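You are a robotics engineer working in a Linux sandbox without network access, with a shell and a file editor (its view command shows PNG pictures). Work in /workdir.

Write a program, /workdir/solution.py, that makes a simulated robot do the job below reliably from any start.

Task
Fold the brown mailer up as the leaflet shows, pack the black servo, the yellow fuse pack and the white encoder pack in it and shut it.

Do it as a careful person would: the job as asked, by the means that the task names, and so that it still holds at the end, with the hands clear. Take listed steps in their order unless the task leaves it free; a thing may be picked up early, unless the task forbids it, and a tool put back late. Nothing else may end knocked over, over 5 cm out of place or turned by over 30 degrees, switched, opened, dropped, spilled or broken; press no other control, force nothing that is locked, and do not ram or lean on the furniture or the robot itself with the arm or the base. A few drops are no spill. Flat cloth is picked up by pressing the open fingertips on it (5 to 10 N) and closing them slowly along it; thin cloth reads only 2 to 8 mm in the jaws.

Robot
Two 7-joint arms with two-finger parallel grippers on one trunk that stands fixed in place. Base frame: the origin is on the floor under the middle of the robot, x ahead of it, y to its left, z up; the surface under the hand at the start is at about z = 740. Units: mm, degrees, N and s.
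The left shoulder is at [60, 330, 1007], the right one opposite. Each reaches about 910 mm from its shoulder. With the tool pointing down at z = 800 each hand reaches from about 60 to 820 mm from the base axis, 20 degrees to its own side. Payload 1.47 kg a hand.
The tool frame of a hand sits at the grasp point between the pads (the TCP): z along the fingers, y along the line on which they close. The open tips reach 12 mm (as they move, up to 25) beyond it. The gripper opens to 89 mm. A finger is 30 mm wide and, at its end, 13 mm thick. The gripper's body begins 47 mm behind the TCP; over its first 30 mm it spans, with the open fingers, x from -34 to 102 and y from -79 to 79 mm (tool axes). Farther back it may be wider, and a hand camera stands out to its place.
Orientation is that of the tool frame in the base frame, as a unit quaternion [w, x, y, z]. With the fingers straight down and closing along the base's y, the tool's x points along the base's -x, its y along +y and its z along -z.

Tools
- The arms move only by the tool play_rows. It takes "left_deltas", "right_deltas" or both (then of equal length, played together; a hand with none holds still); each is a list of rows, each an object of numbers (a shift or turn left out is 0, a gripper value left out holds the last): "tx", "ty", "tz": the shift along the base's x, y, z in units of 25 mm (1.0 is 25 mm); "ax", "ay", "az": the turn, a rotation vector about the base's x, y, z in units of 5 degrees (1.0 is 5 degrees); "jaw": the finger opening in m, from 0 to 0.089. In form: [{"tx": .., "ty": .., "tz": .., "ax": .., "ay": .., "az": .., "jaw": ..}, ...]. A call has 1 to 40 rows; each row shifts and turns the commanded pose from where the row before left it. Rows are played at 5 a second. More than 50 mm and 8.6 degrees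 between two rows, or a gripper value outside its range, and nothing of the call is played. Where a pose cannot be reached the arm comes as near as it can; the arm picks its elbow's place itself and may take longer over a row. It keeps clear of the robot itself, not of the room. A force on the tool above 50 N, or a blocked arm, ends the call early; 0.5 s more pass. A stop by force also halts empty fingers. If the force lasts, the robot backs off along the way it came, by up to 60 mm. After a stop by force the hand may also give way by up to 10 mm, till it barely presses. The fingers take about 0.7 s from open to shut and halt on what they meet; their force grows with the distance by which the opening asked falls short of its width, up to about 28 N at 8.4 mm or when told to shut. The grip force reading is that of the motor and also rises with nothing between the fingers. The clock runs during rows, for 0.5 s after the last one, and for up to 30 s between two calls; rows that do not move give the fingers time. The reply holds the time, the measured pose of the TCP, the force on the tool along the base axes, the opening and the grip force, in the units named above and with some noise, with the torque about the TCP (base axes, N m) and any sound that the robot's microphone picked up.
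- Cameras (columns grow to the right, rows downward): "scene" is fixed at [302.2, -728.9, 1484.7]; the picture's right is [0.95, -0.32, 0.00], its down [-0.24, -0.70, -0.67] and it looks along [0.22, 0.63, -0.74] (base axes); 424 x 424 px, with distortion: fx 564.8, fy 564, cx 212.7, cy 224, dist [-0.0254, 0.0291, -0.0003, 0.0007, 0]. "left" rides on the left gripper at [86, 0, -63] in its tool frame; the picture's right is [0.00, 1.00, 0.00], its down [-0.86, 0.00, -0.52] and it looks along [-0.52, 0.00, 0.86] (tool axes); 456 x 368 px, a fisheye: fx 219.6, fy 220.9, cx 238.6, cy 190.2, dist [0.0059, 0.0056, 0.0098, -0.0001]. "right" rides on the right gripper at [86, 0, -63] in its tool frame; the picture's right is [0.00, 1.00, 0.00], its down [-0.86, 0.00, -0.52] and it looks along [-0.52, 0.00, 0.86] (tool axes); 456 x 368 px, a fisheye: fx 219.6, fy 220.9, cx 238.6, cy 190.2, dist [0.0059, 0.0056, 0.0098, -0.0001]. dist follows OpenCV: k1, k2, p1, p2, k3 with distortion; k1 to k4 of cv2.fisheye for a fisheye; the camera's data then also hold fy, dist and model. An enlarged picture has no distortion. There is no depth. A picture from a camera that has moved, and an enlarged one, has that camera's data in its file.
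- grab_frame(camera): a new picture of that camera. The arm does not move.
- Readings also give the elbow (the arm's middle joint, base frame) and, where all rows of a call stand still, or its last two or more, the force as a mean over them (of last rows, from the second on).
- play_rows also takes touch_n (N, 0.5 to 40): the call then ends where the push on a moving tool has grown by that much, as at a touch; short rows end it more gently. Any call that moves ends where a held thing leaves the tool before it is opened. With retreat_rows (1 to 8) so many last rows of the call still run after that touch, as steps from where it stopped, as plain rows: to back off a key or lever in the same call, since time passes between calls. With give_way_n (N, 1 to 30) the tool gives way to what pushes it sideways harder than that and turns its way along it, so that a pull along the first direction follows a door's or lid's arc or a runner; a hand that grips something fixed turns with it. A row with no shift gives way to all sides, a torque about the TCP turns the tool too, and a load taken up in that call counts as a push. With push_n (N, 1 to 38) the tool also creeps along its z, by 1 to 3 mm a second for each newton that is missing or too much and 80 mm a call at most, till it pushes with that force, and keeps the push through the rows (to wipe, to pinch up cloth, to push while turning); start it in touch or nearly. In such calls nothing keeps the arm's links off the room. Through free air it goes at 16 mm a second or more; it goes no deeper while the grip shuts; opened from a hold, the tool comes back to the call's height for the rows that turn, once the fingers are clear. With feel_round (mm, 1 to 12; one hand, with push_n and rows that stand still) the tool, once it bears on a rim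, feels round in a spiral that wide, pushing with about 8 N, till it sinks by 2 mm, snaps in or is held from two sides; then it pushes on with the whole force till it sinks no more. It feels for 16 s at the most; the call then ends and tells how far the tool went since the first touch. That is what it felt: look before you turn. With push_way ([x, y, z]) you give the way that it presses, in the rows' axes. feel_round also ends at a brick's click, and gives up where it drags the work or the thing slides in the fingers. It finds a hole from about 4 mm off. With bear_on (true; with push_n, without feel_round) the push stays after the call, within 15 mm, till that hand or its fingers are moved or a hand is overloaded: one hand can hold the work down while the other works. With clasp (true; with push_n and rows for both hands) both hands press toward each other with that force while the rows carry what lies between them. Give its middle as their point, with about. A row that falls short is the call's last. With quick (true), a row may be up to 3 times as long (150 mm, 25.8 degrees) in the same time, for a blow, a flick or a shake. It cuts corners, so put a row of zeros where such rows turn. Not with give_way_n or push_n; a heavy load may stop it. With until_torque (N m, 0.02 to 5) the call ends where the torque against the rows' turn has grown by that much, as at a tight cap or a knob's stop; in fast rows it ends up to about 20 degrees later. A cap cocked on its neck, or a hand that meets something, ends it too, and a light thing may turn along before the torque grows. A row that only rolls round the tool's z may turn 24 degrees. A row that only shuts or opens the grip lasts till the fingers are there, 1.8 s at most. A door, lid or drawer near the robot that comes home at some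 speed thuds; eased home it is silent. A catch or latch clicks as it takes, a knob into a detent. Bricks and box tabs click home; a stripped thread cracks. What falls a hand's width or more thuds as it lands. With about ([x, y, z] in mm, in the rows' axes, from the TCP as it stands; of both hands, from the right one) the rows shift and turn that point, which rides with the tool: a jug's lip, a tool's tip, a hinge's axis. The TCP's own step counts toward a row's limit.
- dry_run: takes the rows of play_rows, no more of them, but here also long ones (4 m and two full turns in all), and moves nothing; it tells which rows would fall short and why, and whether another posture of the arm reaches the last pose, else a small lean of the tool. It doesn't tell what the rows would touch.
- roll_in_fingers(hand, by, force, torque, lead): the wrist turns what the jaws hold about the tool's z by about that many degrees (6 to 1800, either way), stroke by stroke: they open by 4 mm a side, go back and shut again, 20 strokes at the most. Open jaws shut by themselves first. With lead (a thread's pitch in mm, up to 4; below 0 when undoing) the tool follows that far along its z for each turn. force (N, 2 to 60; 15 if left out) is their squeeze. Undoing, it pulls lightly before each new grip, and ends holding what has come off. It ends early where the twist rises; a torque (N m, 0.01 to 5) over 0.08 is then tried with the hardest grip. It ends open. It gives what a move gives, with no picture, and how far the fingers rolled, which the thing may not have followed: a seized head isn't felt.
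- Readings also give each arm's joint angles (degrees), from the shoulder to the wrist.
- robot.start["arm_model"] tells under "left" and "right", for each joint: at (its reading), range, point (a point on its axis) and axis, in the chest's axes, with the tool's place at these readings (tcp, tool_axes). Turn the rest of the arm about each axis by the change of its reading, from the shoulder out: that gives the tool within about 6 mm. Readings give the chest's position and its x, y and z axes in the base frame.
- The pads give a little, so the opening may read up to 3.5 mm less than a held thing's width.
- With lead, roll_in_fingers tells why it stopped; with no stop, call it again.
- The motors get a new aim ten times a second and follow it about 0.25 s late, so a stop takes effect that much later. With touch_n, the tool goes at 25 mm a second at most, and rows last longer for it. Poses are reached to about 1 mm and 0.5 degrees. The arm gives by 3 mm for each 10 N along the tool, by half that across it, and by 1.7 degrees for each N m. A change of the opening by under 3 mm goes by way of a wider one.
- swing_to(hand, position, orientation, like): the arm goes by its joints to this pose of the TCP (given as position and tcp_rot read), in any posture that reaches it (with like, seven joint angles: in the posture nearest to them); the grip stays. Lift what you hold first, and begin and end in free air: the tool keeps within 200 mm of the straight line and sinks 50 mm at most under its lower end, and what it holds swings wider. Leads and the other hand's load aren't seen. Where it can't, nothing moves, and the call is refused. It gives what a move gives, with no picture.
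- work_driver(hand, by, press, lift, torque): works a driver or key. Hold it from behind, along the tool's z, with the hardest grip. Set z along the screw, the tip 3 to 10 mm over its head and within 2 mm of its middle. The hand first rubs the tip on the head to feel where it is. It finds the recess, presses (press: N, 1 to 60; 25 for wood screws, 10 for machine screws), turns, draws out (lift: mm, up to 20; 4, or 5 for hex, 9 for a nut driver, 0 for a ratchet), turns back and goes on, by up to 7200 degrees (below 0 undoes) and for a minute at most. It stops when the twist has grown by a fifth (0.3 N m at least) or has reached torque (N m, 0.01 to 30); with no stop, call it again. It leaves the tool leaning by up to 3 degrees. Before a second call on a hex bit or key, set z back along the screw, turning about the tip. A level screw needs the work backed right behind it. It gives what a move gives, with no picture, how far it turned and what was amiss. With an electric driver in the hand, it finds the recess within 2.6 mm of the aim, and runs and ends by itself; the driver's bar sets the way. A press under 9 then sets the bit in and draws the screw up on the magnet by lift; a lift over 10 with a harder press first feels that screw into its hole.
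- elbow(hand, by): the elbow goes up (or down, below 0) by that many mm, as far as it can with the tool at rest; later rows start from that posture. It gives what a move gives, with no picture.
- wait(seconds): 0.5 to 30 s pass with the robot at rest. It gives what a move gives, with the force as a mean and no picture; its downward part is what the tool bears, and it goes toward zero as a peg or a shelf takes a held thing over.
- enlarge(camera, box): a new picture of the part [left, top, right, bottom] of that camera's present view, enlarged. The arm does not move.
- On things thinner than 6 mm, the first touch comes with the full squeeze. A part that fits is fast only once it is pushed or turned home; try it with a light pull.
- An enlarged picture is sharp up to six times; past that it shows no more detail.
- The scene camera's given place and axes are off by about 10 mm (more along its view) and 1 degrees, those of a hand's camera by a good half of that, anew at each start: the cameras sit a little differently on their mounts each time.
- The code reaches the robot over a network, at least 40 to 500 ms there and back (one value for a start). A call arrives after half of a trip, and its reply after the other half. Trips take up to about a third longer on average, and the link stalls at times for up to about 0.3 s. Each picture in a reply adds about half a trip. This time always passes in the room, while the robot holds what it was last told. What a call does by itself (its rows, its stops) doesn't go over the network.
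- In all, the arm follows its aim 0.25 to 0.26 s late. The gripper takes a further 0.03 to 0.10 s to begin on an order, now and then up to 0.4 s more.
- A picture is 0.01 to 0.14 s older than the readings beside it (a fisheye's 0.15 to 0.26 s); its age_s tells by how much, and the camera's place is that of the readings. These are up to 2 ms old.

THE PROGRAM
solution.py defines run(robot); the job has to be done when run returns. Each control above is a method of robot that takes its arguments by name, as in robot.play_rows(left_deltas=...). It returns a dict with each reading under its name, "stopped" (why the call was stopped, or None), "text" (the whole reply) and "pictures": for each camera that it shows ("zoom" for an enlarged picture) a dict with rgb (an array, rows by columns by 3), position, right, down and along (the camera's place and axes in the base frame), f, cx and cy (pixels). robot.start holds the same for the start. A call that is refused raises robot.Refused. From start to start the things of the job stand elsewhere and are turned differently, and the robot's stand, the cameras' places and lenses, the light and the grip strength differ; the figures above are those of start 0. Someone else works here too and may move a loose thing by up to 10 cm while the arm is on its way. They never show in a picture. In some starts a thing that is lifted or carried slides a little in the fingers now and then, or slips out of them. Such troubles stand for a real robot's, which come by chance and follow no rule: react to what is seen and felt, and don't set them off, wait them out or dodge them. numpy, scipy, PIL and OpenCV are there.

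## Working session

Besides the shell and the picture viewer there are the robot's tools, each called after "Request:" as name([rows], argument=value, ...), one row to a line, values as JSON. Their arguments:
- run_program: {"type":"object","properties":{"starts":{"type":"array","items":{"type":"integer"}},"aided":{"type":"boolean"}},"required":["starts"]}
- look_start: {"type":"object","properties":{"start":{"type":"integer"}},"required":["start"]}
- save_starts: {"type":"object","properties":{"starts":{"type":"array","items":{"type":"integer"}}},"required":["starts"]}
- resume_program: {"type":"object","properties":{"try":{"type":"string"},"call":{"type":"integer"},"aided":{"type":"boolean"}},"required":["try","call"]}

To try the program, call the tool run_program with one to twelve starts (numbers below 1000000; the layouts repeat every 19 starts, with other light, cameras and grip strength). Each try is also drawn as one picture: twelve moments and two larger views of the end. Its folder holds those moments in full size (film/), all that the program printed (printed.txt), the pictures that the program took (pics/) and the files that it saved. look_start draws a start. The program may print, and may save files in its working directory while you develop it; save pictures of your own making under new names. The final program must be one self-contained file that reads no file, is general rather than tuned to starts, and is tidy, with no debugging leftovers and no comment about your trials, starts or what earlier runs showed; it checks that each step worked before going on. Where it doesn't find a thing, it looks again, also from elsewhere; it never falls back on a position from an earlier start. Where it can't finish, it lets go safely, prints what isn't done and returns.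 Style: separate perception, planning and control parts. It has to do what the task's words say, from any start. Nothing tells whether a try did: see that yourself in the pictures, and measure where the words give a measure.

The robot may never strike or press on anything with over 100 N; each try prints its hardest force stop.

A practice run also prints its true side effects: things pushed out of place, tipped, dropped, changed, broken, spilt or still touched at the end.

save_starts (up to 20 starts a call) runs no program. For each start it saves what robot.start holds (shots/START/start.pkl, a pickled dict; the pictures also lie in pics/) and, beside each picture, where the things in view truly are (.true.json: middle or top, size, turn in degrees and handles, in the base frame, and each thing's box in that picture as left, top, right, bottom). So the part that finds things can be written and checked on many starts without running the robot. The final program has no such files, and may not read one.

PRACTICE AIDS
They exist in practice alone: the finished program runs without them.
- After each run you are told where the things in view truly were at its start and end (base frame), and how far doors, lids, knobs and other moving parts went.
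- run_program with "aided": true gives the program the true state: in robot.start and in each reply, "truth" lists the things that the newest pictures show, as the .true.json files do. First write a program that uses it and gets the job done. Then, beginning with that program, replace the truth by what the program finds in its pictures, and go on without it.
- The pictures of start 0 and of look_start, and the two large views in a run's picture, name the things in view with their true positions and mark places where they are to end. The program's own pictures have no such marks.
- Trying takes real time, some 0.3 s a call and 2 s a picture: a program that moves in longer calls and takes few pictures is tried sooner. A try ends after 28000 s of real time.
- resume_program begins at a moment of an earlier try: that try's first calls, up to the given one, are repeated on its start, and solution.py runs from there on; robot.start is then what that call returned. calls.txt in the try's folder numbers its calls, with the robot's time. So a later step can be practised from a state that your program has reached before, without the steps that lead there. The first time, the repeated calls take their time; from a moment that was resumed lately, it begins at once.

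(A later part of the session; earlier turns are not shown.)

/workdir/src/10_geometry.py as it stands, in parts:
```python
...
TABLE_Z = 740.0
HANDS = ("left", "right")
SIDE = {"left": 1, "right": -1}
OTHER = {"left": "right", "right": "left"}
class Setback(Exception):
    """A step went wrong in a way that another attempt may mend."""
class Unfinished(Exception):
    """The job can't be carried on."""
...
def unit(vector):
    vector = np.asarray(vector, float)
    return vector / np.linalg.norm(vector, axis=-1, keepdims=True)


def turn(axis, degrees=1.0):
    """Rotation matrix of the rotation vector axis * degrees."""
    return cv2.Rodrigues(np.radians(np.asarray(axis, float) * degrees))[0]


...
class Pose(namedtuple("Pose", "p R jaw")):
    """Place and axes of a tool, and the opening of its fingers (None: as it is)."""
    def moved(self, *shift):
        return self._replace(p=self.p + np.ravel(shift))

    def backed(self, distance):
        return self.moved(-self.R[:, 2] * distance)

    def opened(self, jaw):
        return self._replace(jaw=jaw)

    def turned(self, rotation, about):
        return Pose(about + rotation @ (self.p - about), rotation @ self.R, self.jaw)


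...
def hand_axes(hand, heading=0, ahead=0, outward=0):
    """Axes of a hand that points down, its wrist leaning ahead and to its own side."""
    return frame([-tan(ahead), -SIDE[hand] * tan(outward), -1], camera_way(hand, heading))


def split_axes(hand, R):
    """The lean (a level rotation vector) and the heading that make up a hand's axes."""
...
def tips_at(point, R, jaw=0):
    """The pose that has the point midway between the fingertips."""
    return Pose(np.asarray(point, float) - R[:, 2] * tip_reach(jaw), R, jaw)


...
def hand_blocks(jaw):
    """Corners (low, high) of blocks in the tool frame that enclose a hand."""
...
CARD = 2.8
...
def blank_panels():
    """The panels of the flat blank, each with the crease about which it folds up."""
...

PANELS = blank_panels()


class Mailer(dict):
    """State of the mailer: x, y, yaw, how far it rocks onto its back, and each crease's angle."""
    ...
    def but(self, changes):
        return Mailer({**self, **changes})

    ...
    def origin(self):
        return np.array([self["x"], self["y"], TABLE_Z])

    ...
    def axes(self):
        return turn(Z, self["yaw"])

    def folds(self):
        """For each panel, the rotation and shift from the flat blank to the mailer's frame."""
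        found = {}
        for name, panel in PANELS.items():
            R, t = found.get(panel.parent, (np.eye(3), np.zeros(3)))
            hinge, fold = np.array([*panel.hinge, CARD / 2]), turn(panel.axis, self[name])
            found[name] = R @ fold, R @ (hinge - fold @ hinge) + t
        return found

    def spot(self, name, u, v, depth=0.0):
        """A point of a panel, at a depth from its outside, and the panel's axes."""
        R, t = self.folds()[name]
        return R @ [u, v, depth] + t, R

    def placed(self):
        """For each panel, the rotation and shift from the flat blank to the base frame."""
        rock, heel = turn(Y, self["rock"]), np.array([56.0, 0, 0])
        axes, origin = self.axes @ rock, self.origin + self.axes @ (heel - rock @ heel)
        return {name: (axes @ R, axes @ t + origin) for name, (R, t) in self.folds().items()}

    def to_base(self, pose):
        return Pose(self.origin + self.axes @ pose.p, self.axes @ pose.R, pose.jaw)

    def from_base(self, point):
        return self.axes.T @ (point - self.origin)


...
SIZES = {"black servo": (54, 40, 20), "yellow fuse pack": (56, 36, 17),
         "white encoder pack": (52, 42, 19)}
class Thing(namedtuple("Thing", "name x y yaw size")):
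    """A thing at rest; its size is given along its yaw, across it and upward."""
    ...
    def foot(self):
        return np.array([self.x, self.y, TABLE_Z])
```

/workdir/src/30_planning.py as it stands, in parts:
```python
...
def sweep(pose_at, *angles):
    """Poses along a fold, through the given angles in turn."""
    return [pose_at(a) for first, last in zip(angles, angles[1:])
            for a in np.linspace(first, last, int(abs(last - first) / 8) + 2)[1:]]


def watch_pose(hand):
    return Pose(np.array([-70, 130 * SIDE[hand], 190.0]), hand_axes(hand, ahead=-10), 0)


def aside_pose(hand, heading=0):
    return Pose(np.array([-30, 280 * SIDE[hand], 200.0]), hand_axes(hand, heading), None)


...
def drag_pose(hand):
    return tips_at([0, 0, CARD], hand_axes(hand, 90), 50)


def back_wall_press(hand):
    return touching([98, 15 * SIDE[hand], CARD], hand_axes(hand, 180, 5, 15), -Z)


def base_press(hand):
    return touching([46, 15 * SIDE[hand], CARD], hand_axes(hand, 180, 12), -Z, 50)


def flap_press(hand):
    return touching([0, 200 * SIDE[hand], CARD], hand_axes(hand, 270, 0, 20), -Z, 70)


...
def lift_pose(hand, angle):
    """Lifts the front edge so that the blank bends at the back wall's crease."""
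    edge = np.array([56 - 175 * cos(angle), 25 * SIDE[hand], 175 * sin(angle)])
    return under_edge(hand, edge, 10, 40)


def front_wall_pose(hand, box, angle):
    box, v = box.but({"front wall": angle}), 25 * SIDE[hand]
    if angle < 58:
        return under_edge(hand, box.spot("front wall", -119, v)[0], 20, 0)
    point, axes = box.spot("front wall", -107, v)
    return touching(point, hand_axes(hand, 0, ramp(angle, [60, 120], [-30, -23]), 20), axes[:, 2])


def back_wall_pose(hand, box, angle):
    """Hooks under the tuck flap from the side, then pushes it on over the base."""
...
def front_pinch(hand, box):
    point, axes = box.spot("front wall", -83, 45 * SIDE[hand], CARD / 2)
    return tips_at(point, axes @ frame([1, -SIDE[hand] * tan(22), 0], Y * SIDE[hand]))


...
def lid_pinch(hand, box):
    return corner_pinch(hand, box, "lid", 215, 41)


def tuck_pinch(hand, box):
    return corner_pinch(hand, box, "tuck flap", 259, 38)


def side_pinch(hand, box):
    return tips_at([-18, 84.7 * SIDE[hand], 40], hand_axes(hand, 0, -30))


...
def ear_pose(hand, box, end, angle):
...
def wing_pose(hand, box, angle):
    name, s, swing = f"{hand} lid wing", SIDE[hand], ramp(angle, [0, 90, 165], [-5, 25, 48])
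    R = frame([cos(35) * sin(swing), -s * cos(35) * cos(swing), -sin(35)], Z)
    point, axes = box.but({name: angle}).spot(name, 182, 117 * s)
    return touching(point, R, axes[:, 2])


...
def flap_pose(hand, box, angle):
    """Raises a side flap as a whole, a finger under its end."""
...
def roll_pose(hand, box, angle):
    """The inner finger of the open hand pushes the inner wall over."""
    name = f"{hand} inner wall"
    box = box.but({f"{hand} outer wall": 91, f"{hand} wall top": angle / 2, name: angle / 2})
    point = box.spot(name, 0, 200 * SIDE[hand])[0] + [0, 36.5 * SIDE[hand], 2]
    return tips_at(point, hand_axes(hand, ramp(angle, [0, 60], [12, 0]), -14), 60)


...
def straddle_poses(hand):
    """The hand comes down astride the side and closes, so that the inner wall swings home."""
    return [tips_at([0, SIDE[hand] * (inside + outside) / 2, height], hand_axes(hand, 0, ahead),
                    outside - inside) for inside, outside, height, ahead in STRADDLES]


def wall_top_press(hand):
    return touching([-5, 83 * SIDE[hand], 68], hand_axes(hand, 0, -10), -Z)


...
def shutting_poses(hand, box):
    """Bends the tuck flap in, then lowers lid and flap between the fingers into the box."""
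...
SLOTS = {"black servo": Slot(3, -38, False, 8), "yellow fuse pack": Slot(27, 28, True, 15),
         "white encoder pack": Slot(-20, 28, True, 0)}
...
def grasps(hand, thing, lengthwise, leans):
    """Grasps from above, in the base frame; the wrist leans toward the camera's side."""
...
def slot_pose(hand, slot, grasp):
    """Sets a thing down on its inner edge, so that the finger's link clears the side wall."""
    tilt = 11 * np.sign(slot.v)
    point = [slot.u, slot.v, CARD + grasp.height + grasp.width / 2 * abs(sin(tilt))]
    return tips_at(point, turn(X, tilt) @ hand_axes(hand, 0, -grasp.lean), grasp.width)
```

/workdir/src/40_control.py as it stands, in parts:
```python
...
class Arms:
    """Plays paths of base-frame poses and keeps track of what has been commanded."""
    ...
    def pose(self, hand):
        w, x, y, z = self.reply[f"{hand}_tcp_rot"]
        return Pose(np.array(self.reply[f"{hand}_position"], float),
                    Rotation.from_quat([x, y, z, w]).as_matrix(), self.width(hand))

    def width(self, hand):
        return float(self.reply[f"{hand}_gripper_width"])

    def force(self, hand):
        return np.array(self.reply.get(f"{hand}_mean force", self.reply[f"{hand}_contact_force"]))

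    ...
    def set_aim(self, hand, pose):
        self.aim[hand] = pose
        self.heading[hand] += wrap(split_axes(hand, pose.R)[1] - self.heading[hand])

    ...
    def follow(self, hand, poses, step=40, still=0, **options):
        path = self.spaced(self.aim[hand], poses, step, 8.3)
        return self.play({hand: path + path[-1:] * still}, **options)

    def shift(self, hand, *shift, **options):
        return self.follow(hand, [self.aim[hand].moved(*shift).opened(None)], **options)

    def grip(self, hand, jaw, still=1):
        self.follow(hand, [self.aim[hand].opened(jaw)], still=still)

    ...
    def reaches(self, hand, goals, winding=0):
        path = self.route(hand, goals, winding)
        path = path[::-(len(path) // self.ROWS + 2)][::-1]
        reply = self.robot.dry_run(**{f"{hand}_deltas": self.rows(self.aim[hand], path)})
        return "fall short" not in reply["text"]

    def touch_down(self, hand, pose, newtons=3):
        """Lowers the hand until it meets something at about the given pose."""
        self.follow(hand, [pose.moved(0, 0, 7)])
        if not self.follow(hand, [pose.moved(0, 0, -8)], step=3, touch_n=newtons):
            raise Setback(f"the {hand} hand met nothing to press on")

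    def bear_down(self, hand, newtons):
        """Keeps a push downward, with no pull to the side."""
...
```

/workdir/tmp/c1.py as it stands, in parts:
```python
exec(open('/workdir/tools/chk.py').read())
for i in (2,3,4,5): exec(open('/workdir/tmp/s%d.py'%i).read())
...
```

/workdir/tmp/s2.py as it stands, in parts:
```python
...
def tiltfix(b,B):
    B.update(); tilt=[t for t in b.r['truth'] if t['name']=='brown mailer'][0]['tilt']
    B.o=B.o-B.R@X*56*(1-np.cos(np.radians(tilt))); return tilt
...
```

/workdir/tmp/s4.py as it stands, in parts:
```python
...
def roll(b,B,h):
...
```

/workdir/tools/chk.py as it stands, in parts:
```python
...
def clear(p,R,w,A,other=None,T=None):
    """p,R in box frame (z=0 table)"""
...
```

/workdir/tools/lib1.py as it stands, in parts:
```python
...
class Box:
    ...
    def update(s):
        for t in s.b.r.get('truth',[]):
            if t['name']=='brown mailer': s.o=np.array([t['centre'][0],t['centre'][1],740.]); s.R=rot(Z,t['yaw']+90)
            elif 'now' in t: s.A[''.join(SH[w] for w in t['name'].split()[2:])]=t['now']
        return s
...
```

```bash
cd /workdir && cat >> src/30_planning.py <<'E'


def clearance(poses, box):
    """The least distance between the mailer and a hand at these base-frame poses."""
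    points = np.vstack([PANEL_POINTS[name] @ R.T + t for name, (R, t) in box.placed().items()])
    least = np.inf
    for pose in poses:
        low, high = hand_blocks(89 if pose.jaw is None else pose.jaw)
        local = ((points - pose.p) @ pose.R)[:, None]
        least = min(least, np.linalg.norm(np.maximum(0, np.maximum(low - local, local - high)),
                                          axis=2).min())
    return least


# ---- Where the mailer is worked on

OVERHANG = 21
ELBOW_ROOM = np.array([(u, v, 0) for s in (1, -1) for u, v in
                       [(u, 250 * s) for u in (-50, -25, 0, 25)] + [(60, 200 * s)]
                       + [(u, v * s) for u in (20, 100) for v in (120, 170)]], float)
HOOK_ROOM = np.array([(250, -v, 0) for v in range(80, 240, 30)], float)


def swept_points(start, at_edge, at_work):
    """Points of the table over which the blank or a low hand will pass."""
    flat = np.vstack(list(PANEL_POINTS.values()))
    parts = [(at_edge, HOOK_ROOM), (at_work, ELBOW_ROOM)]
    for first, last, points in ((start, at_edge, flat), (at_edge, at_work, flat[flat[:, 0] < 60])):
        parts += [(Mailer({key: first[key] + (last[key] - first[key]) * k
                           for key in ("x", "y", "yaw")}), points) for k in np.linspace(0, 1, 8)]
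    return np.vstack([points @ box.axes.T + box.origin for box, points in parts])[:, :2]


def in_the_way(x, y, swept, margin=48):
    return np.hypot(*(swept - [x, y]).T).min() < margin


def choose_places(start, table, things):
    """Where the blank overhangs the table's edge and where the box is finished."""
    plans = []
    for y in range(-60, 61, 20):
        edge = table.edge_at(y)
        at_edge = Mailer(x=edge + 119 - OVERHANG, y=y, yaw=table.edge_yaw)
        at_work = Mailer(x=float(np.clip(470, edge + 80, edge + 215)), y=y, yaw=0)
        swept = swept_points(start, at_edge, at_work)
        blocking = sum(in_the_way(thing.x, thing.y, swept) for thing in things)
        plans.append((blocking * 100 + abs(y + 10), len(plans), at_edge, at_work, swept))
    return min(plans)[2:]


def parking_spots(hand, thing, others, at_work, swept, table):
    """Free places on the hand's side of the table, the handiest first."""
    handy = at_work.origin[:2] + [90, 300 * SIDE[hand]]
    spots = [handy + shift for shift in itertools.product(range(-200, 121, 20), range(-120, 161, 20))]
    spots = [spot for spot in spots if not in_the_way(*spot, swept, 65) and table.bare(spot, 50)
             and all(np.hypot(*(spot - other.foot[:2])) > 105 for other in others)]
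    return sorted(spots, key=lambda spot: np.hypot(*(spot - handy))
                  + 0.3 * np.hypot(*(spot - thing.foot[:2])))
E
python3 - <<'E'
import re
p='/workdir/src/10_geometry.py'; s=open(p).read()
s=s.replace('''PANELS = blank_panels()
''','''def outline_points(outline, spacing):
    """Points along a closed outline, at the card's middle depth, and the outward normal of each."""
    corners = np.array([(u, v, CARD / 2) for u, v in outline])
    sides = np.roll(corners, -1, axis=0) - corners
    winding = np.sign(np.cross(corners, sides)[:, 2].sum())
    points, normals = [], []
    for corner, side in zip(corners, sides):
        count = int(np.linalg.norm(side) / spacing + 0.5)
        points += [corner + side * (k + 0.5) / count for k in range(count)]
        normals += [unit(np.cross(side, Z)) * winding for _ in range(count)]
    return np.array(points), np.array(normals)


PANELS = blank_panels()
PANEL_POINTS = {name: outline_points(panel.outline, 10)[0] for name, panel in PANELS.items()}
''')
open(p,'w').write(s)
E
cat > src/50_job.py <<'E'


class Job:
    """Carries the job out step by step, and looks at the result of each."""

    ATTEMPTS = 3

    def __init__(self, robot):
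        self.arms = Arms(robot)
        self.eyes = Eyes(robot, self.arms)
        self.box = self.table = self.at_edge = self.at_work = self.swept = None
        self.things, self.done = {}, set()
        self.pinching = set()

    def steps(self):
        """What is to be done, how, and how to tell that it is."""
        def at_least(angle, *creases):
            return lambda: all(self.box[crease] >= angle for crease in creases)

        def noted(what):
            return lambda: what in self.done

        steps = [("find the mailer and the things", self.survey, (), noted("survey")),
                 ("make room for the blank", self.make_room, (), noted("room")),
                 ("crease the back wall", self.crease_back, (), at_least(17, "back wall")),
                 ("raise the front wall", self.raise_front, (), at_least(83, "front wall")),
                 ("raise the back wall", self.raise_back, (), at_least(52, "back wall"))]
        steps += [(f"fold the {hand} ears in", self.fold_ears, (hand,),
                   at_least(72, f"{hand} front ear", f"{hand} back ear")) for hand in HANDS[::-1]]
        steps += [(f"roll the {hand} side in", self.roll_side, (hand,), noted(hand)) for hand in HANDS]
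        steps += [(f"pack the {name}", self.pack, (name,), noted(name)) for name in SLOTS]
        steps += [(f"fold the {hand} lid wing in", self.fold_wing, (hand,),
                   at_least(80, f"{hand} lid wing")) for hand in HANDS]
        return steps + [("bend the tuck flap", self.bend_tuck, (), at_least(30, "tuck flap")),
                        ("shut the lid", self.shut, (), noted("shut"))]

    def carry_out(self):
        steps = self.steps()
        for index, (what, action, arguments, is_done) in enumerate(steps):
            try:
                self.insist(what, action, arguments, is_done)
            except Unfinished as reason:
                self.let_go()
                print(f"Stopped: {reason}. Not done: " + "; ".join(step[0] for step in steps[index:]))
                return
        print("The mailer is folded, packed and shut.")

    def insist(self, what, action, arguments, is_done):
        for attempt in range(self.ATTEMPTS):
            try:
                action(*arguments, attempt)
            except (Setback, self.arms.robot.Refused) as reason:
                print(f"Setback while trying to {what}: {reason}")
                self.let_go()
                continue
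            if is_done():
                return
            print(f"The attempt to {what} didn't take.")
        raise Unfinished(f"couldn't {what}")

    # ---- Moves in the mailer's frame

    def go(self, hand, *poses, **options):
        return self.arms.follow(hand, [self.box.to_base(pose) for pose in poses], **options)

    def come(self, poses):
        """Brings hands to poses in free air; one that has to turn far does so beside the box."""
        goals = {}
        for hand, pose in poses.items():
            old, new = self.arms.heading[hand], (split_axes(hand, pose.R)[1] + 35) % 360 - 35
            way = [aside_pose(hand, old - SIDE[hand] * self.box["yaw"]), aside_pose(hand, new)]
            goals[hand] = [self.box.to_base(p) for p in way * bool(abs(new - old) > 75) + [pose]]
        self.arms.travel(goals)

    def look(self, *loose, **expected):
        self.box = self.eyes.track(self.box, loose)

    def approach(self, plan, *loose):
        """Brings hands to the poses that the plan gives, until the mailer is seen to stay put."""
        for _ in range(3):
            before = self.box
            self.come(plan())
            self.look(*loose)
            if self.box.near(before, 15, 8):
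                return
        raise Setback("the mailer doesn't stay where it was seen")

    def expect(self, changes):
        self.box = self.box.but(changes)

    def press(self, hand, pose, newtons):
        self.arms.touch_down(hand, self.box.to_base(pose))
        self.arms.bear_down(hand, newtons)
        self.expect({"rock": 0})

    def lift_off(self, hand, height):
        self.arms.set_aim(hand, self.arms.pose(hand))
        self.arms.shift(hand, 0, 0, height)

    def pinch(self, hand, pose, gap, thickness=CARD):
        self.go(hand, pose.opened(gap), step=18)
        self.pinching.add(hand)
        self.arms.grip(hand, 0, still=2)
        if self.arms.width(hand) > thickness + 3:
            raise Setback(f"the {hand} hand holds more than it should")

    def release(self, hand, distance=80, gap=35):
        self.arms.set_aim(hand, self.arms.pose(hand))
        self.arms.grip(hand, gap)
        self.pinching.discard(hand)
        self.arms.follow(hand, [self.arms.aim[hand].backed(distance)])

    def slide_to(self, hand, place):
        """Slides the box, by the wall that the hand holds, to the given place."""
        goal = self.box.but({key: place[key] for key in ("x", "y", "yaw")})
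        held = self.arms.aim[hand].turned(goal.axes @ self.box.axes.T, self.box.origin)
        self.arms.follow(hand, [held.moved(goal.origin - self.box.origin).opened(None)], step=12)
        self.box = goal

    def let_go(self):
        """Opens what is pinched and takes both hands clear."""
        for hand in HANDS:
            try:
                self.arms.set_aim(hand, self.arms.pose(hand))
                if hand in self.pinching:
                    self.release(hand, 70, self.arms.width(hand) + 20)
                elif self.arms.aim[hand].p[2] < TABLE_Z + 260:
                    self.arms.follow(hand, [self.arms.aim[hand].backed(70).opened(None)], step=20)
                self.arms.shift(hand, 0, 30 * SIDE[hand], 30)
            except (Setback, self.arms.robot.Refused) as reason:
                print(f"The {hand} hand isn't clear: {reason}")

    # ---- Finding things and making room

    def survey(self, attempt):
        self.arms.travel({hand: [overview_pose(hand, attempt)] for hand in HANDS})
        views = self.eyes.views(HANDS)
        self.box = self.eyes.find_blank(views)
        for hand in HANDS[::-1]:
            self.arms.travel({OTHER[hand]: [overview_pose(OTHER[hand]).moved(0, -150 * SIDE[hand], 0)],
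                              hand: [survey_pose(hand, self.box)]})
            views += self.eyes.views([hand])
        self.box = self.eyes.calibrate(views, self.box)
        self.table = self.eyes.find_table(views, self.box)
        self.things = {name: self.eyes.find_thing(name, views, self.box) for name in SIZES}
        self.done.add("survey")

    def make_room(self, attempt):
        self.at_edge, self.at_work, self.swept = choose_places(self.box, self.table,
                                                               self.things.values())
        for name, thing in self.things.items():
            if in_the_way(thing.x, thing.y, self.swept):
                self.park(name)
        self.done.add("room")

    def bring_to_edge(self):
        """Drags the blank until its front edge overhangs the table's."""
        hand, pose = "left", drag_pose("left")
        for _ in range(5):
            self.approach(lambda: {hand: pose.moved(0, 40, 140), "right": aside_pose("right")})
            if self.box.near(self.at_edge, 4, 2.5, sideways=15):
                return
            self.go(hand, pose.moved(0, 0, 40))
            self.arms.touch_down(hand, self.box.to_base(pose))
            self.expect({"rock": 0})
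            self.arms.shift(hand, 0, 0, -3.5, still=1)
            self.slide_to(hand, self.at_edge)
            self.arms.shift(hand, 0, 0, 30)
        raise Setback("the blank doesn't come to the table's edge")

    def stand_by_at_edge(self, hold):
        """The blank overhangs, the right hand is over the place where it will hold it."""
        for _ in range(3):
            if not self.box.near(self.at_edge, 5, 3.5, sideways=25):
                self.bring_to_edge()
            self.come({"left": watch_pose("left").moved(-30, 20, -30)})
            self.approach(lambda: {"right": hold.moved(0, 0, 90)}, "rock")
            if self.box.near(self.at_edge, 5, 3.5, sideways=25):
                return
        raise Setback("the blank doesn't stay at the table's edge")

    # ---- Front and back wall

    def crease_back(self, attempt):
        """Bends the back wall's crease a little, so that a finger will go under the lid."""
        self.stand_by_at_edge(back_wall_press("right"))
        self.press("right", back_wall_press("right"), 22)
        start, peak = lift_pose("left", 0), 72 + 5 * attempt
        self.come({"left": start.moved(-14, 0, 70)})
        self.go("left", start.moved(-14, 0, 30), start.moved(-12, 0, 0), start.moved(-2, 0, 0), step=15)
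        self.go("left", *sweep(lambda a: lift_pose("left", a), 0, peak), step=20, still=3)
        self.go("left", *sweep(lambda a: lift_pose("left", a), peak, 35, peak, 25), step=30, still=3)
        self.go("left", lift_pose("left", 25).moved(-30, 0, 0))
        self.lift_off("right", 90)
        self.expect({"back wall": 26})
        self.come({"left": watch_pose("left").moved(-30, 20, -30)})
        self.look("back wall", "rock")

    def raise_front(self, attempt):
        hand = "left"
        self.stand_by_at_edge(base_press("right"))
        self.press("right", base_press("right"), 17)

        def pose(angle):
            return front_wall_pose(hand, self.box, angle)

        first, peak = max(0, self.box["front wall"] - 18), 153 + 2 * attempt
        start = pose(first)
        self.come({hand: start.moved(-14, 0, 70)})
        self.go(hand, start.moved(-14, 0, 30), start.moved(-12, 0, 0), start.moved(-2, 0, 0), step=15)
        self.go(hand, *sweep(pose, first, 130), step=15)
        self.go(hand, *sweep(pose, 130, peak), step=2.5, still=3)
        self.arms.wait(5 + 3 * attempt)
        self.go(hand, *sweep(pose, peak, 66), step=15)
        self.go(hand, pose(66).moved(-20, 0, 80))
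        self.lift_off("right", 90)
        self.expect({"front wall": 86, "left front ear": -12, "right front ear": -12})
        self.come({hand: watch_pose(hand)})
        self.look("front wall", "rock")

    def raise_back(self, attempt):
        hand, hold = "right", flap_press("left")

        def pose(angle):
            return back_wall_pose(hand, self.box, angle)

        def first():
            return self.box["back wall"] - 8

        self.approach(lambda: {"left": hold.moved(0, 0, 130),
                               hand: pose(first()).backed(60).moved(0, 0, 50)}, "back wall", "rock")
        self.press("left", hold, 16)
        self.go(hand, pose(first()).backed(60), pose(first()))
        self.go(hand, *sweep(pose, first(), 90), step=25, still=2)
        self.go(hand, *sweep(pose, 90, 136 + 3 * attempt), step=25, still=20)
        self.go(hand, *sweep(pose, 136, 62), step=30)
        self.go(hand, pose(62).backed(70))
        self.lift_off("left", 110)
        self.expect({"back wall": 69})
        self.come({hand: aside_pose(hand, 270)})
        self.look("back wall")

    # ---- Ears and sides

    def fold_ears(self, hand, attempt):
        holder, s = OTHER[hand], SIDE[hand]

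        def stand_off():
            return ear_pose(hand, self.box, "back", 0).moved(14, 85 * s, 105)

        self.approach(lambda: {holder: front_pinch(holder, self.box).backed(75).opened(40),
                               hand: stand_off()}, "back wall")
        self.pinch(holder, front_pinch(holder, self.box), 40)
        self.expect({"front wall": 88})
        self.go(holder, front_pinch(holder, self.box).moved(0, 0, -1), still=2)
        if not self.box.near(self.at_work, 20, 6):
            self.come({hand: aside_pose(hand, 90)})
            self.slide_to(holder, self.at_work)
        self.approach(lambda: {hand: stand_off()}, "back wall")
        for end, toward_edge in (("back", 14), ("front", -14)):
            name = f"{hand} {end} ear"
            if self.box[name] >= 72:
                continue

            def pose(angle):
                return ear_pose(hand, self.box, end, angle)

            first = max(0, self.box[name] - 15)
            start = pose(first).moved(toward_edge, 0, 0)
            self.go(hand, start.moved(0, 55 * s, 45) if end == "back" else start.moved(0, 0, 60), step=25)
            self.go(hand, start, step=18)
            self.go(hand, *sweep(pose, first, 168 if end == "back" else 165), step=12, still=15)
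            self.go(hand, *sweep(pose, 165, 70), step=15)
            self.go(hand, pose(70).moved(-15 if end == "back" else 0, 30 * s, 65), step=25)
            self.expect({name: 92})
        self.release(holder)
        self.expect({"front wall": 86})
        self.come({hand: stand_off()})
        self.look(f"{hand} front ear", f"{hand} back ear", "back wall")

    def hold_lid(self, holder):
        self.pinch(holder, lid_pinch(holder, self.box), 50)

    def roll_side(self, hand, attempt):
        holder, s = OTHER[hand], SIDE[hand]

        def flap(angle):
            return flap_pose(hand, self.box, angle)

        def stand_off():
            return flap(19).backed(130).moved(0, 18 * s, 0)

        self.approach(lambda: {holder: lid_pinch(holder, self.box).backed(90).opened(50),
                               hand: stand_off()}, "back wall")
        self.hold_lid(holder)
        self.go(holder, *sweep(lambda a: lid_pinch(holder, self.box.but({"back wall": a})),
                               self.box["back wall"], 89), step=12, still=3)
        self.expect({"back wall": 89})
        self.look()
        level = self.arms.aim[holder]
        far_edge = self.box.origin + self.box.axes @ Y * -88 * s

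        def tilt(*angles):
            self.arms.follow(holder, [level.turned(turn(self.box.axes @ X * s, angle), far_edge)
                                      for angle in angles], still=2)

        tilt(4.5, 9)
        self.go(hand, flap(19).moved(0, 18 * s, 0).backed(90), flap(19).moved(0, 8 * s, 0))
        self.go(hand, flap(31), step=8, still=1)
        tilt(4.5, 0)
        self.go(hand, *sweep(flap, 31, 90), step=15, still=2)
        self.go(hand, roll_pose(hand, self.box, -15), step=8)
        self.go(hand, *sweep(lambda a: roll_pose(hand, self.box, a), -15, 85), step=10, still=2)
        self.arms.clicks = 0
        *closing, shut = straddle_poses(hand)
        for pose, step in zip(closing, (6, 6, 4, 4, 4)):
            self.go(hand, pose, step=step)
        self.go(hand, shut.opened(0), still=3)
        self.arms.grip(hand, 30)
        self.arms.shift(hand, 0, 0, 70)
        top = wall_top_press(hand)
        self.go(hand, top.moved(0, 0, 10), still=2)
        self.go(hand, top.moved(0, 0, -12), step=2, touch_n=14)
        self.lift_off(hand, 70)
        self.release(holder, 90, 50)
        self.expect({f"{hand} outer wall": 89.5, f"{hand} wall top": 86, f"{hand} inner wall": 93.5,
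                     f"{hand} front ear": 89.5, f"{hand} back ear": 89.5, "back wall": 86})
        self.come({hand: watch_pose(hand)})
        self.look(f"{hand} outer wall", "back wall")
        if self.arms.clicks and self.box[f"{hand} outer wall"] > 80:
            self.done.add(hand)

    # ---- Packing

    def hand_for(self, thing):
        return "left" if thing.y > self.box["y"] else "right"

    def lane(self, hand, pose):
        """A pose of the given axes, level with the given one but well to the side of the box."""
        u = self.box.from_base(pose.p)[0]
        return pose._replace(p=self.box.origin + self.box.axes @ [u, 270 * SIDE[hand], 150])

    def way_to(self, hand, pose):
        start = self.arms.aim[hand].opened(None)
        return [self.lane(hand, start), self.lane(hand, pose), pose]

    def sight(self, name):
        """Looks at a thing from close above."""
        for _ in range(3):
            thing = self.things[name]
            hand = self.hand_for(thing)
            self.arms.travel({OTHER[hand]: self.way_to(OTHER[hand], self.box.to_base(aside_pose(OTHER[hand])))[::2],
                              hand: self.way_to(hand, sighting_pose(hand, thing))})
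            self.things[name] = self.eyes.find_thing(name, self.eyes.views([hand]), self.box)
            if np.linalg.norm(self.things[name].foot - thing.foot) < 60:
                return hand
        raise Setback(f"the {name} doesn't stay where it was seen")

    def pick(self, hand, name, choices):
        """Takes the thing with the first of the grasps that is free and in reach, if any is."""
        for _ in range(3):
            thing = self.things[name]
            for grasp, winding in itertools.product(choices(thing), (0, -25, 25)):
                above = grasp.pose.backed(75).opened(grasp.width + 20)
                if (clearance([above, grasp.pose], self.box) > 10
                        and self.arms.reaches(hand, [above, grasp.pose], winding)):
                    break
            else:
                return None
            self.arms.travel({hand: [above]}, winding)
            self.things[name] = self.eyes.find_thing(name, self.eyes.views([hand]), self.box)
            if np.linalg.norm(self.things[name].foot - thing.foot) < 12:
                break
        else:
            raise Setback(f"the {name} doesn't stay where it was seen")
        pose = grasp.pose.moved(self.things[name].foot - thing.foot)
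        if self.arms.follow(hand, [pose.backed(32).opened(above.jaw)]) or self.arms.follow(
                hand, [pose.opened(above.jaw)], step=5, touch_n=6):
            raise Setback(f"a finger met something beside the {name}")
        self.pinching.add(hand)
        self.arms.grip(hand, 0, still=2)
        self.check_held(hand, name, grasp)
        return grasp

    def check_held(self, hand, name, grasp):
        if not grasp.width - 9 < self.arms.width(hand) < grasp.width + 6:
            raise Setback(f"the {name} isn't in the fingers")

    def set_down(self, hand, name, grasp, way, pose):
        self.arms.shift(hand, 0, 0, 85, step=20, carrying=True)
        self.arms.travel({hand: [goal.opened(None) for goal in way + [pose.backed(85)]]}, carrying=True)
        self.check_held(hand, name, grasp)
        self.arms.follow(hand, [pose.backed(28).opened(None)], step=20, carrying=True)
        self.arms.follow(hand, [pose.backed(4).opened(None), pose.moved(0, 0, -3).opened(None)],
                         step=4, touch_n=3, carrying=True)
        self.arms.grip(hand, self.arms.width(hand) + 9)
        self.pinching.discard(hand)
        self.arms.follow(hand, [self.arms.aim[hand].backed(95)], step=20)

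    def park(self, name):
        """Puts a thing at a free and handy place on the table."""
        hand = self.sight(name)
        others = [thing for thing in self.things.values() if thing.name not in self.done | {name}]
        spots = parking_spots(hand, self.things[name], others, self.at_work, self.swept, self.table)
        if not spots:
            raise Setback(f"there is no free place for the {name}")
        ways = (False,) if name == "black servo" else (False, True)
        grasp = self.pick(hand, name, lambda thing: [
            grasp for leans in ((0,), (18, -18)) for lengthwise in ways
            for grasp in grasps(hand, thing, lengthwise, leans)])
        if grasp is None:
            raise Setback(f"the {name} can't be reached")
        thing = self.things[name]
        lengthwise = grasp.width == thing.size[0]
        R = hand_axes(hand, 20 if lengthwise == SLOTS[name].lengthwise else 110, -grasp.lean)
        pose = tips_at([*spots[0], TABLE_Z + grasp.height], R, grasp.width)
        self.set_down(hand, name, grasp, [], pose)
        self.things[name] = self.eyes.find_thing(name, self.eyes.views([hand]), self.box)

    def pack(self, name, attempt):
        slot = SLOTS[name]
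        for _ in range(2):
            hand = self.sight(name)
            grasp = self.pick(hand, name, lambda thing: grasps(
                hand, thing, slot.lengthwise, (slot.lean, slot.lean + 10)))
            if grasp is not None:
                break
            self.park(name)
        else:
            raise Setback(f"the {name} can't be reached")
        pose = self.box.to_base(slot_pose(hand, slot, grasp))
        way = [self.lane(hand, self.arms.aim[hand]), self.lane(hand, pose.backed(85))]
        self.set_down(hand, name, grasp, way, pose)
        self.come({hand: watch_pose(hand)})
        self.look()
        if self.eyes.is_packed(name, self.box):
            self.done.add(name)

    # ---- The lid

    def fold_wing(self, hand, attempt):
        holder, name = OTHER[hand], f"{hand} lid wing"

        def pose(angle):
            return wing_pose(hand, self.box, angle)

        def start():
            return pose(max(0, self.box[name] - 15)).moved(16, 0, 0)

        self.approach(lambda: {holder: lid_pinch(holder, self.box).backed(90).opened(50),
                               hand: start().backed(80)}, "back wall")
        self.hold_lid(holder)
        self.look()
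        self.go(hand, start(), step=20)
        self.go(hand, *sweep(pose, max(0, self.box[name] - 15), 165), step=12, still=15)
        self.go(hand, *sweep(pose, 165, 70), step=15)
        self.go(hand, pose(70).backed(70))
        self.release(holder, 90, 50)
        self.expect({name: 92})
        self.look(name)

    def bend_tuck(self, attempt):
        hand, holder = "right", "left"
        self.approach(lambda: {holder: side_pinch(holder, self.box).backed(70).opened(32),
                               hand: tuck_pinch(hand, self.box).backed(90).opened(40)}, "back wall")
        self.pinch(holder, side_pinch(holder, self.box), 32, 10)
        self.arms.shift(holder, 0, 0, -1)
        self.look()
        self.pinch(hand, tuck_pinch(hand, self.box), 40)
        rest = self.box["lid"]

        def pose(angle):
            return tuck_pinch(hand, self.box.but({"lid": rest - 0.07 * angle, "tuck flap": angle}))

        self.go(hand, *sweep(pose, self.box["tuck flap"], 102 + 4 * attempt), step=15, still=12)
        self.go(hand, *sweep(pose, 102, 48), step=15, still=1)
        self.release(hand, 60)
        self.release(holder, 70, 32)
        self.expect({"tuck flap": 47, "back wall": 84})
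        self.come({holder: aside_pose(holder)})
        self.look("tuck flap", "back wall")

    def shut(self, attempt):
        hand = "right"
        self.approach(lambda: {hand: shutting_poses(hand, self.box)[0][0].moved(0, 0, 45)}, "tuck flap")
        bend, lower = shutting_poses(hand, self.box)
        self.go(hand, bend[0])
        self.go(hand, *bend[1:], step=8, still=1)
        self.go(hand, lower[0], still=2)
        self.go(hand, *lower[1:8], step=8, still=1)
        self.go(hand, *lower[8:12], step=6, still=2)
        self.go(hand, *lower[12:], step=3, still=2)
        self.arms.wait(3)
        self.lift_off(hand, 80)
        self.expect({"lid": 177 - self.box["back wall"], "tuck flap": 88})
        self.come({hand: watch_pose(hand), "left": watch_pose("left")})
        self.look("lid")
        if self.box["lid"] + self.box["back wall"] > 172:
            self.done.add("shut")


def run(robot):
    Job(robot).carry_out()
E
python3 - <<'E'
p='/workdir/src/10_geometry.py'; s=open(p).read()
s=s.replace('''    def folds(self):''','''    def near(self, other, distance, degrees, sideways=None):
        return (abs(self["x"] - other["x"]) < distance and abs(self["yaw"] - other["yaw"]) < degrees
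                and abs(self["y"] - other["y"]) < (sideways or distance))

    def folds(self):''')
open(p,'w').write(s)
p='/workdir/src/30_planning.py'; s=open(p).read()
s=s.replace('''def watch_pose(hand):''','''def overview_pose(hand, attempt=0):
    """In the base frame: high over the hand's half of the table."""
    return Pose(np.array([400 + 70 * attempt, 170 * SIDE[hand], 1010.0]), hand_axes(hand), 89)


def survey_pose(hand, box):
    """In the base frame: over the blank, looking to the hand's own side."""
    return Pose(box.origin + [20, 90 * SIDE[hand], 185], hand_axes(hand, 90), 89)


def sighting_pose(hand, thing):
    """In the base frame: the camera looks at the thing from the shoulder's side."""
    way = thing.foot - [60, 330 * SIDE[hand], TABLE_Z]
    R = turn(Z, np.clip(np.degrees(np.arctan2(way[1], way[0])) * SIDE[hand], 0, 30) * SIDE[hand])
    reach = min(np.linalg.norm(way), 660)
    return Pose(thing.foot + way * (reach / np.linalg.norm(way) - 1) + Z * 150, R @ hand_axes(hand), 89)


def watch_pose(hand):''')
open(p,'w').write(s)
E
cat > src/20_perception.py <<'E'


# =============================================================================================
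# Perception
# =============================================================================================

class Table(namedtuple("Table", "edge slope")):
    def edge_at(self, y):
        return self.edge + self.slope * y

    @property
    def edge_yaw(self):
        return -np.degrees(np.arctan(self.slope))

    def bare(self, spot, radius):
        return self.edge + radius < spot[0] < self.edge + 420 and abs(spot[1]) < 380


class Eyes:
    def __init__(self, robot, arms):
        self.robot, self.arms = robot, arms
E
cat > tools/truthhook.py <<'E'


# ---- DEV: truth instead of perception, saving all views
import pickle
from scipy.optimize import least_squares
EDGES={0:228,11:228,2:278,3:278,10:278,13:278,14:278,16:278,5:330,18:330,7:428}
CX0=[356,542,370,464,559,486,514,554,518,539,439,412,560,391,421,501,470,549,527]
SHORT=lambda n:''.join({'left':'L','right':'R','lid':'lid','tuck':'tuck','flap':'','wall':'w','wing':'g'}.get(w,w[0]) for w in n.split())
def brief(b): return '(%.1f,%.1f,%.1f) '%(b['x'],b['y'],b['yaw'])+' '.join('%s=%.0f'%(SHORT(k),v) for k,v in b.items() if k not in('x','y','yaw') and abs(v)>0.6)
def true_box(T,prior):
    b=Mailer(prior); data=[]
    for n,t in T.items():
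        if 'now' in t: b[n[13:]]=t['now']
    for n,t in T.items():
        if 'now' in t:
            k=n[13:]; pn=PANELS[k]; u={'front ear':-88.2,'back ear':88.2,'lid wing':172.3}.get(k.split(' ',1)[-1],pn.hinge[0])
            data.append((pn.parent,np.array([u,pn.hinge[1],1.4]),np.array(t['pivot'])))
    if 'brown mailer' in T:
        t=T['brown mailer']; data.append(('base',np.array([0,0,1.4]),np.array(t['centre']))); b.update(x=t['centre'][0],y=t['centre'][1],yaw=t['yaw']+90,rock=t['tilt'])
    if len(data)<3: return b
    keys=('x','y','yaw','rock'); x0=np.array([b[k] for k in keys],float)
    def f(x):
        P=b.but(dict(zip(keys,x))).placed(); return np.r_[np.concatenate([P[n][0]@p+P[n][1]-q for n,p,q in data]),(x-x0)[2:]*[0.7,2]]
    return b.but(dict(zip(keys,map(float,least_squares(f,x0,loss='soft_l1').x))))
class TrueEyes(Eyes):
    n=0
    def views(s,hands):
        out=[]; s.T={}
        for h in hands:
            r=s.robot.grab_frame(camera=h); c=dict(r['pictures'][h]); s.T.update({t['name']:t for t in r.get('truth',[])})
            c['rgb']=cv2.imencode('.png',c['rgb'])[1].tobytes(); c['hand']=h; c['poses']={k:tuple(s.arms.pose(k)) for k in HANDS}; out.append(c)
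        s.all={**getattr(s,'all',{}),**s.T}
        return out
    def save(s,kind,**d):
        TrueEyes.n+=1; d={k:(dict(v) if isinstance(v,Mailer) else v) for k,v in d.items()}
        pickle.dump(dict(kind=kind,T=s.T,**d),open('v%03d_%s.pkl'%(TrueEyes.n,kind),'wb'))
    def find_blank(s,views): s.save('blank',views=views); return true_box(s.all,Mailer())
    def calibrate(s,views,box): b=true_box(s.all,box); s.save('calib',views=views,true=b,all=s.all); print('start',brief(b)); return b
    def find_table(s,views,box):
        c=[t for t in s.robot.start['truth'] if t['name']=='brown mailer'][0]['centre'][0]
        return Table(EDGES.get(int(np.argmin(np.abs(np.array(CX0)-c))),378),0.)
    def find_thing(s,name,views,box):
        t={**{t['name']:t for t in s.robot.start['truth']},**s.all}[name]
        if len(views)==1: s.save('thing',views=views,name=name,box=box); print('   ',name,t['centre'],t['yaw'],t['tilt'],'' if name in s.T else 'UNSEEN')
        return Thing(name,t['centre'][0],t['centre'][1],t['yaw'],SIZES[name])
    def track(s,box,loose):
        s.last=v=s.views(HANDS); b=true_box(s.T,box); s.save('track',views=v,prior=box,loose=loose,true=b)
        print('  v%d t%.0f'%(TrueEyes.n,s.arms.reply['clock']),brief(b)); return b
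    def is_packed(s,name,box):
        t=s.all[name]; p=box.from_base(np.array(t['centre'])); print('   packed',name,p.round(),t['yaw'],t['tilt']); return abs(p[0])<50 and abs(p[1])<70
Eyes=TrueEyes
E
cat > tools/devhook.py <<'E'


# ---- DEV: logging
_insist=Job.insist
def insist(s,what,*a): print('##',what,'t%.0f'%s.arms.reply.get('clock',0)); return _insist(s,what,*a)
Job.insist=insist
_note=Arms.note
def note(s,r):
    _note(s,r); s.calls=getattr(s,'calls',0)+1
    odd=[l[:170] for l in r['text'].split('\n') if not l.startswith(('left_','right_','chest','clock','truth','stops so far')) and 'joints allow' not in l and 'as much as was asked' not in l]
    F=[np.linalg.norm(s.force(h)) for h in HANDS]
    if odd or max(F)>24: print('   ! t%.0f'%r['clock'],odd,[s.force(h).round().tolist() for h in HANDS] if max(F)>24 else '')
Arms.note=note
E
cat > tools/mock.py <<'E'
"""offline run with a perfect robot: transit clearance and IK margins"""
import sys,pickle,numpy as np,glob
src=''.join(open(f).read() for f in sorted(glob.glob('/workdir/src/*.py')))
exec(src)
G={}; exec(open('/workdir/tools/chk.py').read(),G)
def hpts(P):
    lo,hi=hand_blocks(P.jaw); o=[]
    for a,b in zip(lo,hi):
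        g=np.stack(np.meshgrid(*[np.linspace(p,q,int((q-p)/25)+2) for p,q in zip(a,b)]),-1).reshape(-1,3); o.append(g)
    return np.vstack(o)@P.R.T+P.p
def dist(pts,P):
    lo,hi=hand_blocks(P.jaw); l=((pts-P.p)@P.R)[:,None]; return np.linalg.norm(np.maximum(0,np.maximum(lo-l,l-hi)),axis=2).min()
class Mock:
    class Refused(Exception): pass
    def __init__(s,ik):
        s.P={h:Pose(np.array([440,180*SIDE[h],1010.]),hand_axes(h),89) for h in HANDS}; s.t=0; s.start=s.reply(); s.free=False; s.rep={}; s.ik=ik; s.n=0; s.calls=0
    def reply(s,stopped=None,text=''):
        r=dict(stopped=stopped,text='heard: click',clock=s.t)
        for h,P in s.P.items():
            q=Rotation.from_matrix(P.R).as_quat(); r.update({h+'_position':P.p,h+'_tcp_rot':[q[3],*q[:3]],h+'_gripper_width':P.jaw,h+'_contact_force':[0,0,0]})
        return r
    def rec(s,k,v):
        fr=sys._getframe(); 
        while fr and not (fr.f_code.co_name in STEPF): fr=fr.f_back
        key=(s.step,k); 
        if key not in s.rep or v<s.rep[key][0]: s.rep[key]=(v,src.split('\n')[fr.f_lineno-1].strip()[:70] if fr else '')
    def play_rows(s,**kw):
        rows={h:kw[h+'_deltas'] for h in HANDS if h+'_deltas' in kw}; n=len(next(iter(rows.values()))); assert n<=40 and all(len(r)==n for r in rows.values()); s.calls+=1
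        for i in range(n):
            for h in rows:
                r=rows[h][i]; d=np.array([r.get(k,0) for k in('tx','ty','tz')])*25; a=np.array([r.get(k,0) for k in('ax','ay','az')])*5
                assert np.linalg.norm(d)<=50 and np.linalg.norm(a)<=8.6,(d,a)
                if 'touch_n' in kw and kw['touch_n']!=6 and i>=n//2 and n<8 or kw.get('touch_n')==14 and i==5: return s.reply('stopped in row %d (x): as much as was asked'%(i+1))
                P=s.P[h]; j=r.get('jaw',P.jaw/1000)*1000
                if j==0 and s.held and h in s.job.pinching: j=s.held
                s.P[h]=P=Pose(P.p+d,turn(a)@P.R,j)
                if not (np.any(d) or np.any(a)): continue
                pts=hpts(P); s.rec('hands',dist(pts,s.P[OTHER[h]])-30)
                m=pts[:,0]<160
                if m.any(): s.rec(h[0]+' beam',np.hypot(np.maximum(0,pts[:,0]-160),np.maximum(0,pts[:,2]-740)).min()-20)
                if s.free and s.job.box is not None: s.rec(h[0]+' box',clearance([P],s.job.box)-20)
                s.n+=1
                if s.ik and s.n%s.ik==0:
                    q,e=G['natural'](h,P.p,P.R); s.rec(h[0]+' reach',1-e); s.rec(h[0]+' q6',min(q[5]+85,170-q[5])); s.rec(h[0]+' q7',168-abs(q[6]) if not s.free else 99); s.rec(h[0]+' q4',min(q[3]-25,160-q[3]))
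            s.t+=0.2
        s.t+=0.7; return s.reply()
    def wait(s,seconds): s.t+=seconds; return s.reply()
    def dry_run(s,**kw): return dict(text='every row is in reach')
STEPF={'survey','park','pack','bring_to_edge','stand_by_at_edge','crease_back','raise_front','raise_back','fold_ears','roll_side','fold_wing','bend_tuck','shut'}
def simulate(box,edge,things,ik=0,y=None):
    rb=Mock(ik); rb.held=0; looks=[0]
    class E:
        def __init__(s,*a): pass
        def views(s,h): looks[0]+=len(h); return list(h)
        def find_blank(s,v): return box
        def calibrate(s,v,b): return b
        def find_table(s,v,b):
            return type('T',(),dict(edge_at=lambda s,y:edge,edge_yaw=0.,bare=lambda s,p,r:edge+r<p[0]<edge+420 and abs(p[1])<400))()
        def find_thing(s,n,v,b,*a): return things[n]
        def track(s,b,l): looks[0]+=2; return b
        def is_packed(s,*a): return True
    globals()['Eyes']=E; job=rb.job=Job(rb)
    tr=job.arms.travel
    def travel(*a,**k): rb.free=True; tr(*a,**k); rb.free=False
    job.arms.travel=travel; ins=job.insist
    def insist(what,*a): rb.step=what; ins(what,*a)
    job.insist=insist
    job.check_held=lambda *a:None
    sd=job.set_down
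    def set_down(hand,name,grasp,way,pose):
        sd(hand,name,grasp,way,pose); print('   put',name,pose.p.round()) if not way else 0; things[name]=things[name]._replace(x=pose.p[0],y=pose.p[1])
    job.set_down=set_down
    if y is not None:
        cp=choose_places
        def cp2(*a):
            e,w,s=cp(*a); e['y']=w['y']=y; return e,w,s
        globals()['choose_places']=cp2
    job.carry_out()
    if y is not None: globals()['choose_places']=cp
    print('edge',edge,'at',dict(job.at_edge),dict(job.at_work),'t %.0f calls %d pics %d'%(rb.t,rb.calls,looks[0]))
    for (st,k),(v,l) in rb.rep.items():
        if v<0: print('  %-28s %-8s %5.0f  %s'%(st,k,v,l))
def layout(i):
    import json; T={}
    for c in ('scene','left','right'):
        for t in json.load(open(f'/workdir/shots/{i}/pics/000_{c}.true.json'))['things']: T[t['name']]=t
    m=T['brown mailer']; E={0:228,11:228,2:278,3:278,10:278,13:278,14:278,16:278,5:330,18:330,7:428}
    return Mailer(x=m['centre'][0],y=m['centre'][1],yaw=m['yaw']+90),E.get(i,378),{n:Thing(n,*T[n]['centre'][:2],T[n]['yaw'],SIZES[n]) for n in SIZES}
if __name__=='__main__':
    for i in sys.argv[2:]:
        i,*y=i.split(':'); print('== layout',i); simulate(*layout(int(i)),ik=int(sys.argv[1]),y=float(y[0]) if y else None)
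E
time python3 tools/mock.py 0 9 0
```

```text
== layout 9
The mailer is folded, packed and shut.
edge 378 at {'x': 476, 'y': -40, 'yaw': 0.0} {'x': 470.0, 'y': -40, 'yaw': 0} t 476 calls 210 pics 78
  raise the front wall         hands      -16  self.go(hand, *sweep(pose, 130, peak), step=2.5, still=3)
  shut the lid                 r box      -11  self.approach(lambda: {hand: shutting_poses(hand, self.box)[0][0].move
== layout 0
   put black servo [533. 280. 768.]
   put yellow fuse pack [433. 320. 768.]
   put white encoder pack [ 533. -340.  766.]
The mailer is folded, packed and shut.
edge 228 at {'x': 326, 'y': -20, 'yaw': 0.0} {'x': 443.0, 'y': -20, 'yaw': 0} t 552 calls 245 pics 87
  crease the back wall         l beam     -17  self.go("left", start.moved(-14, 0, 30), start.moved(-12, 0, 0), start
  raise the front wall         hands      -16  self.go(hand, *sweep(pose, 130, peak), step=2.5, still=3)
  raise the front wall         l beam     -14  self.go(hand, start.moved(-14, 0, 30), start.moved(-12, 0, 0), start.m
  shut the lid                 r box      -11  self.approach(lambda: {hand: shutting_poses(hand, self.box)[0][0].move
real	0m9.472s
user	0m8.828s
sys	0m0.272s
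```

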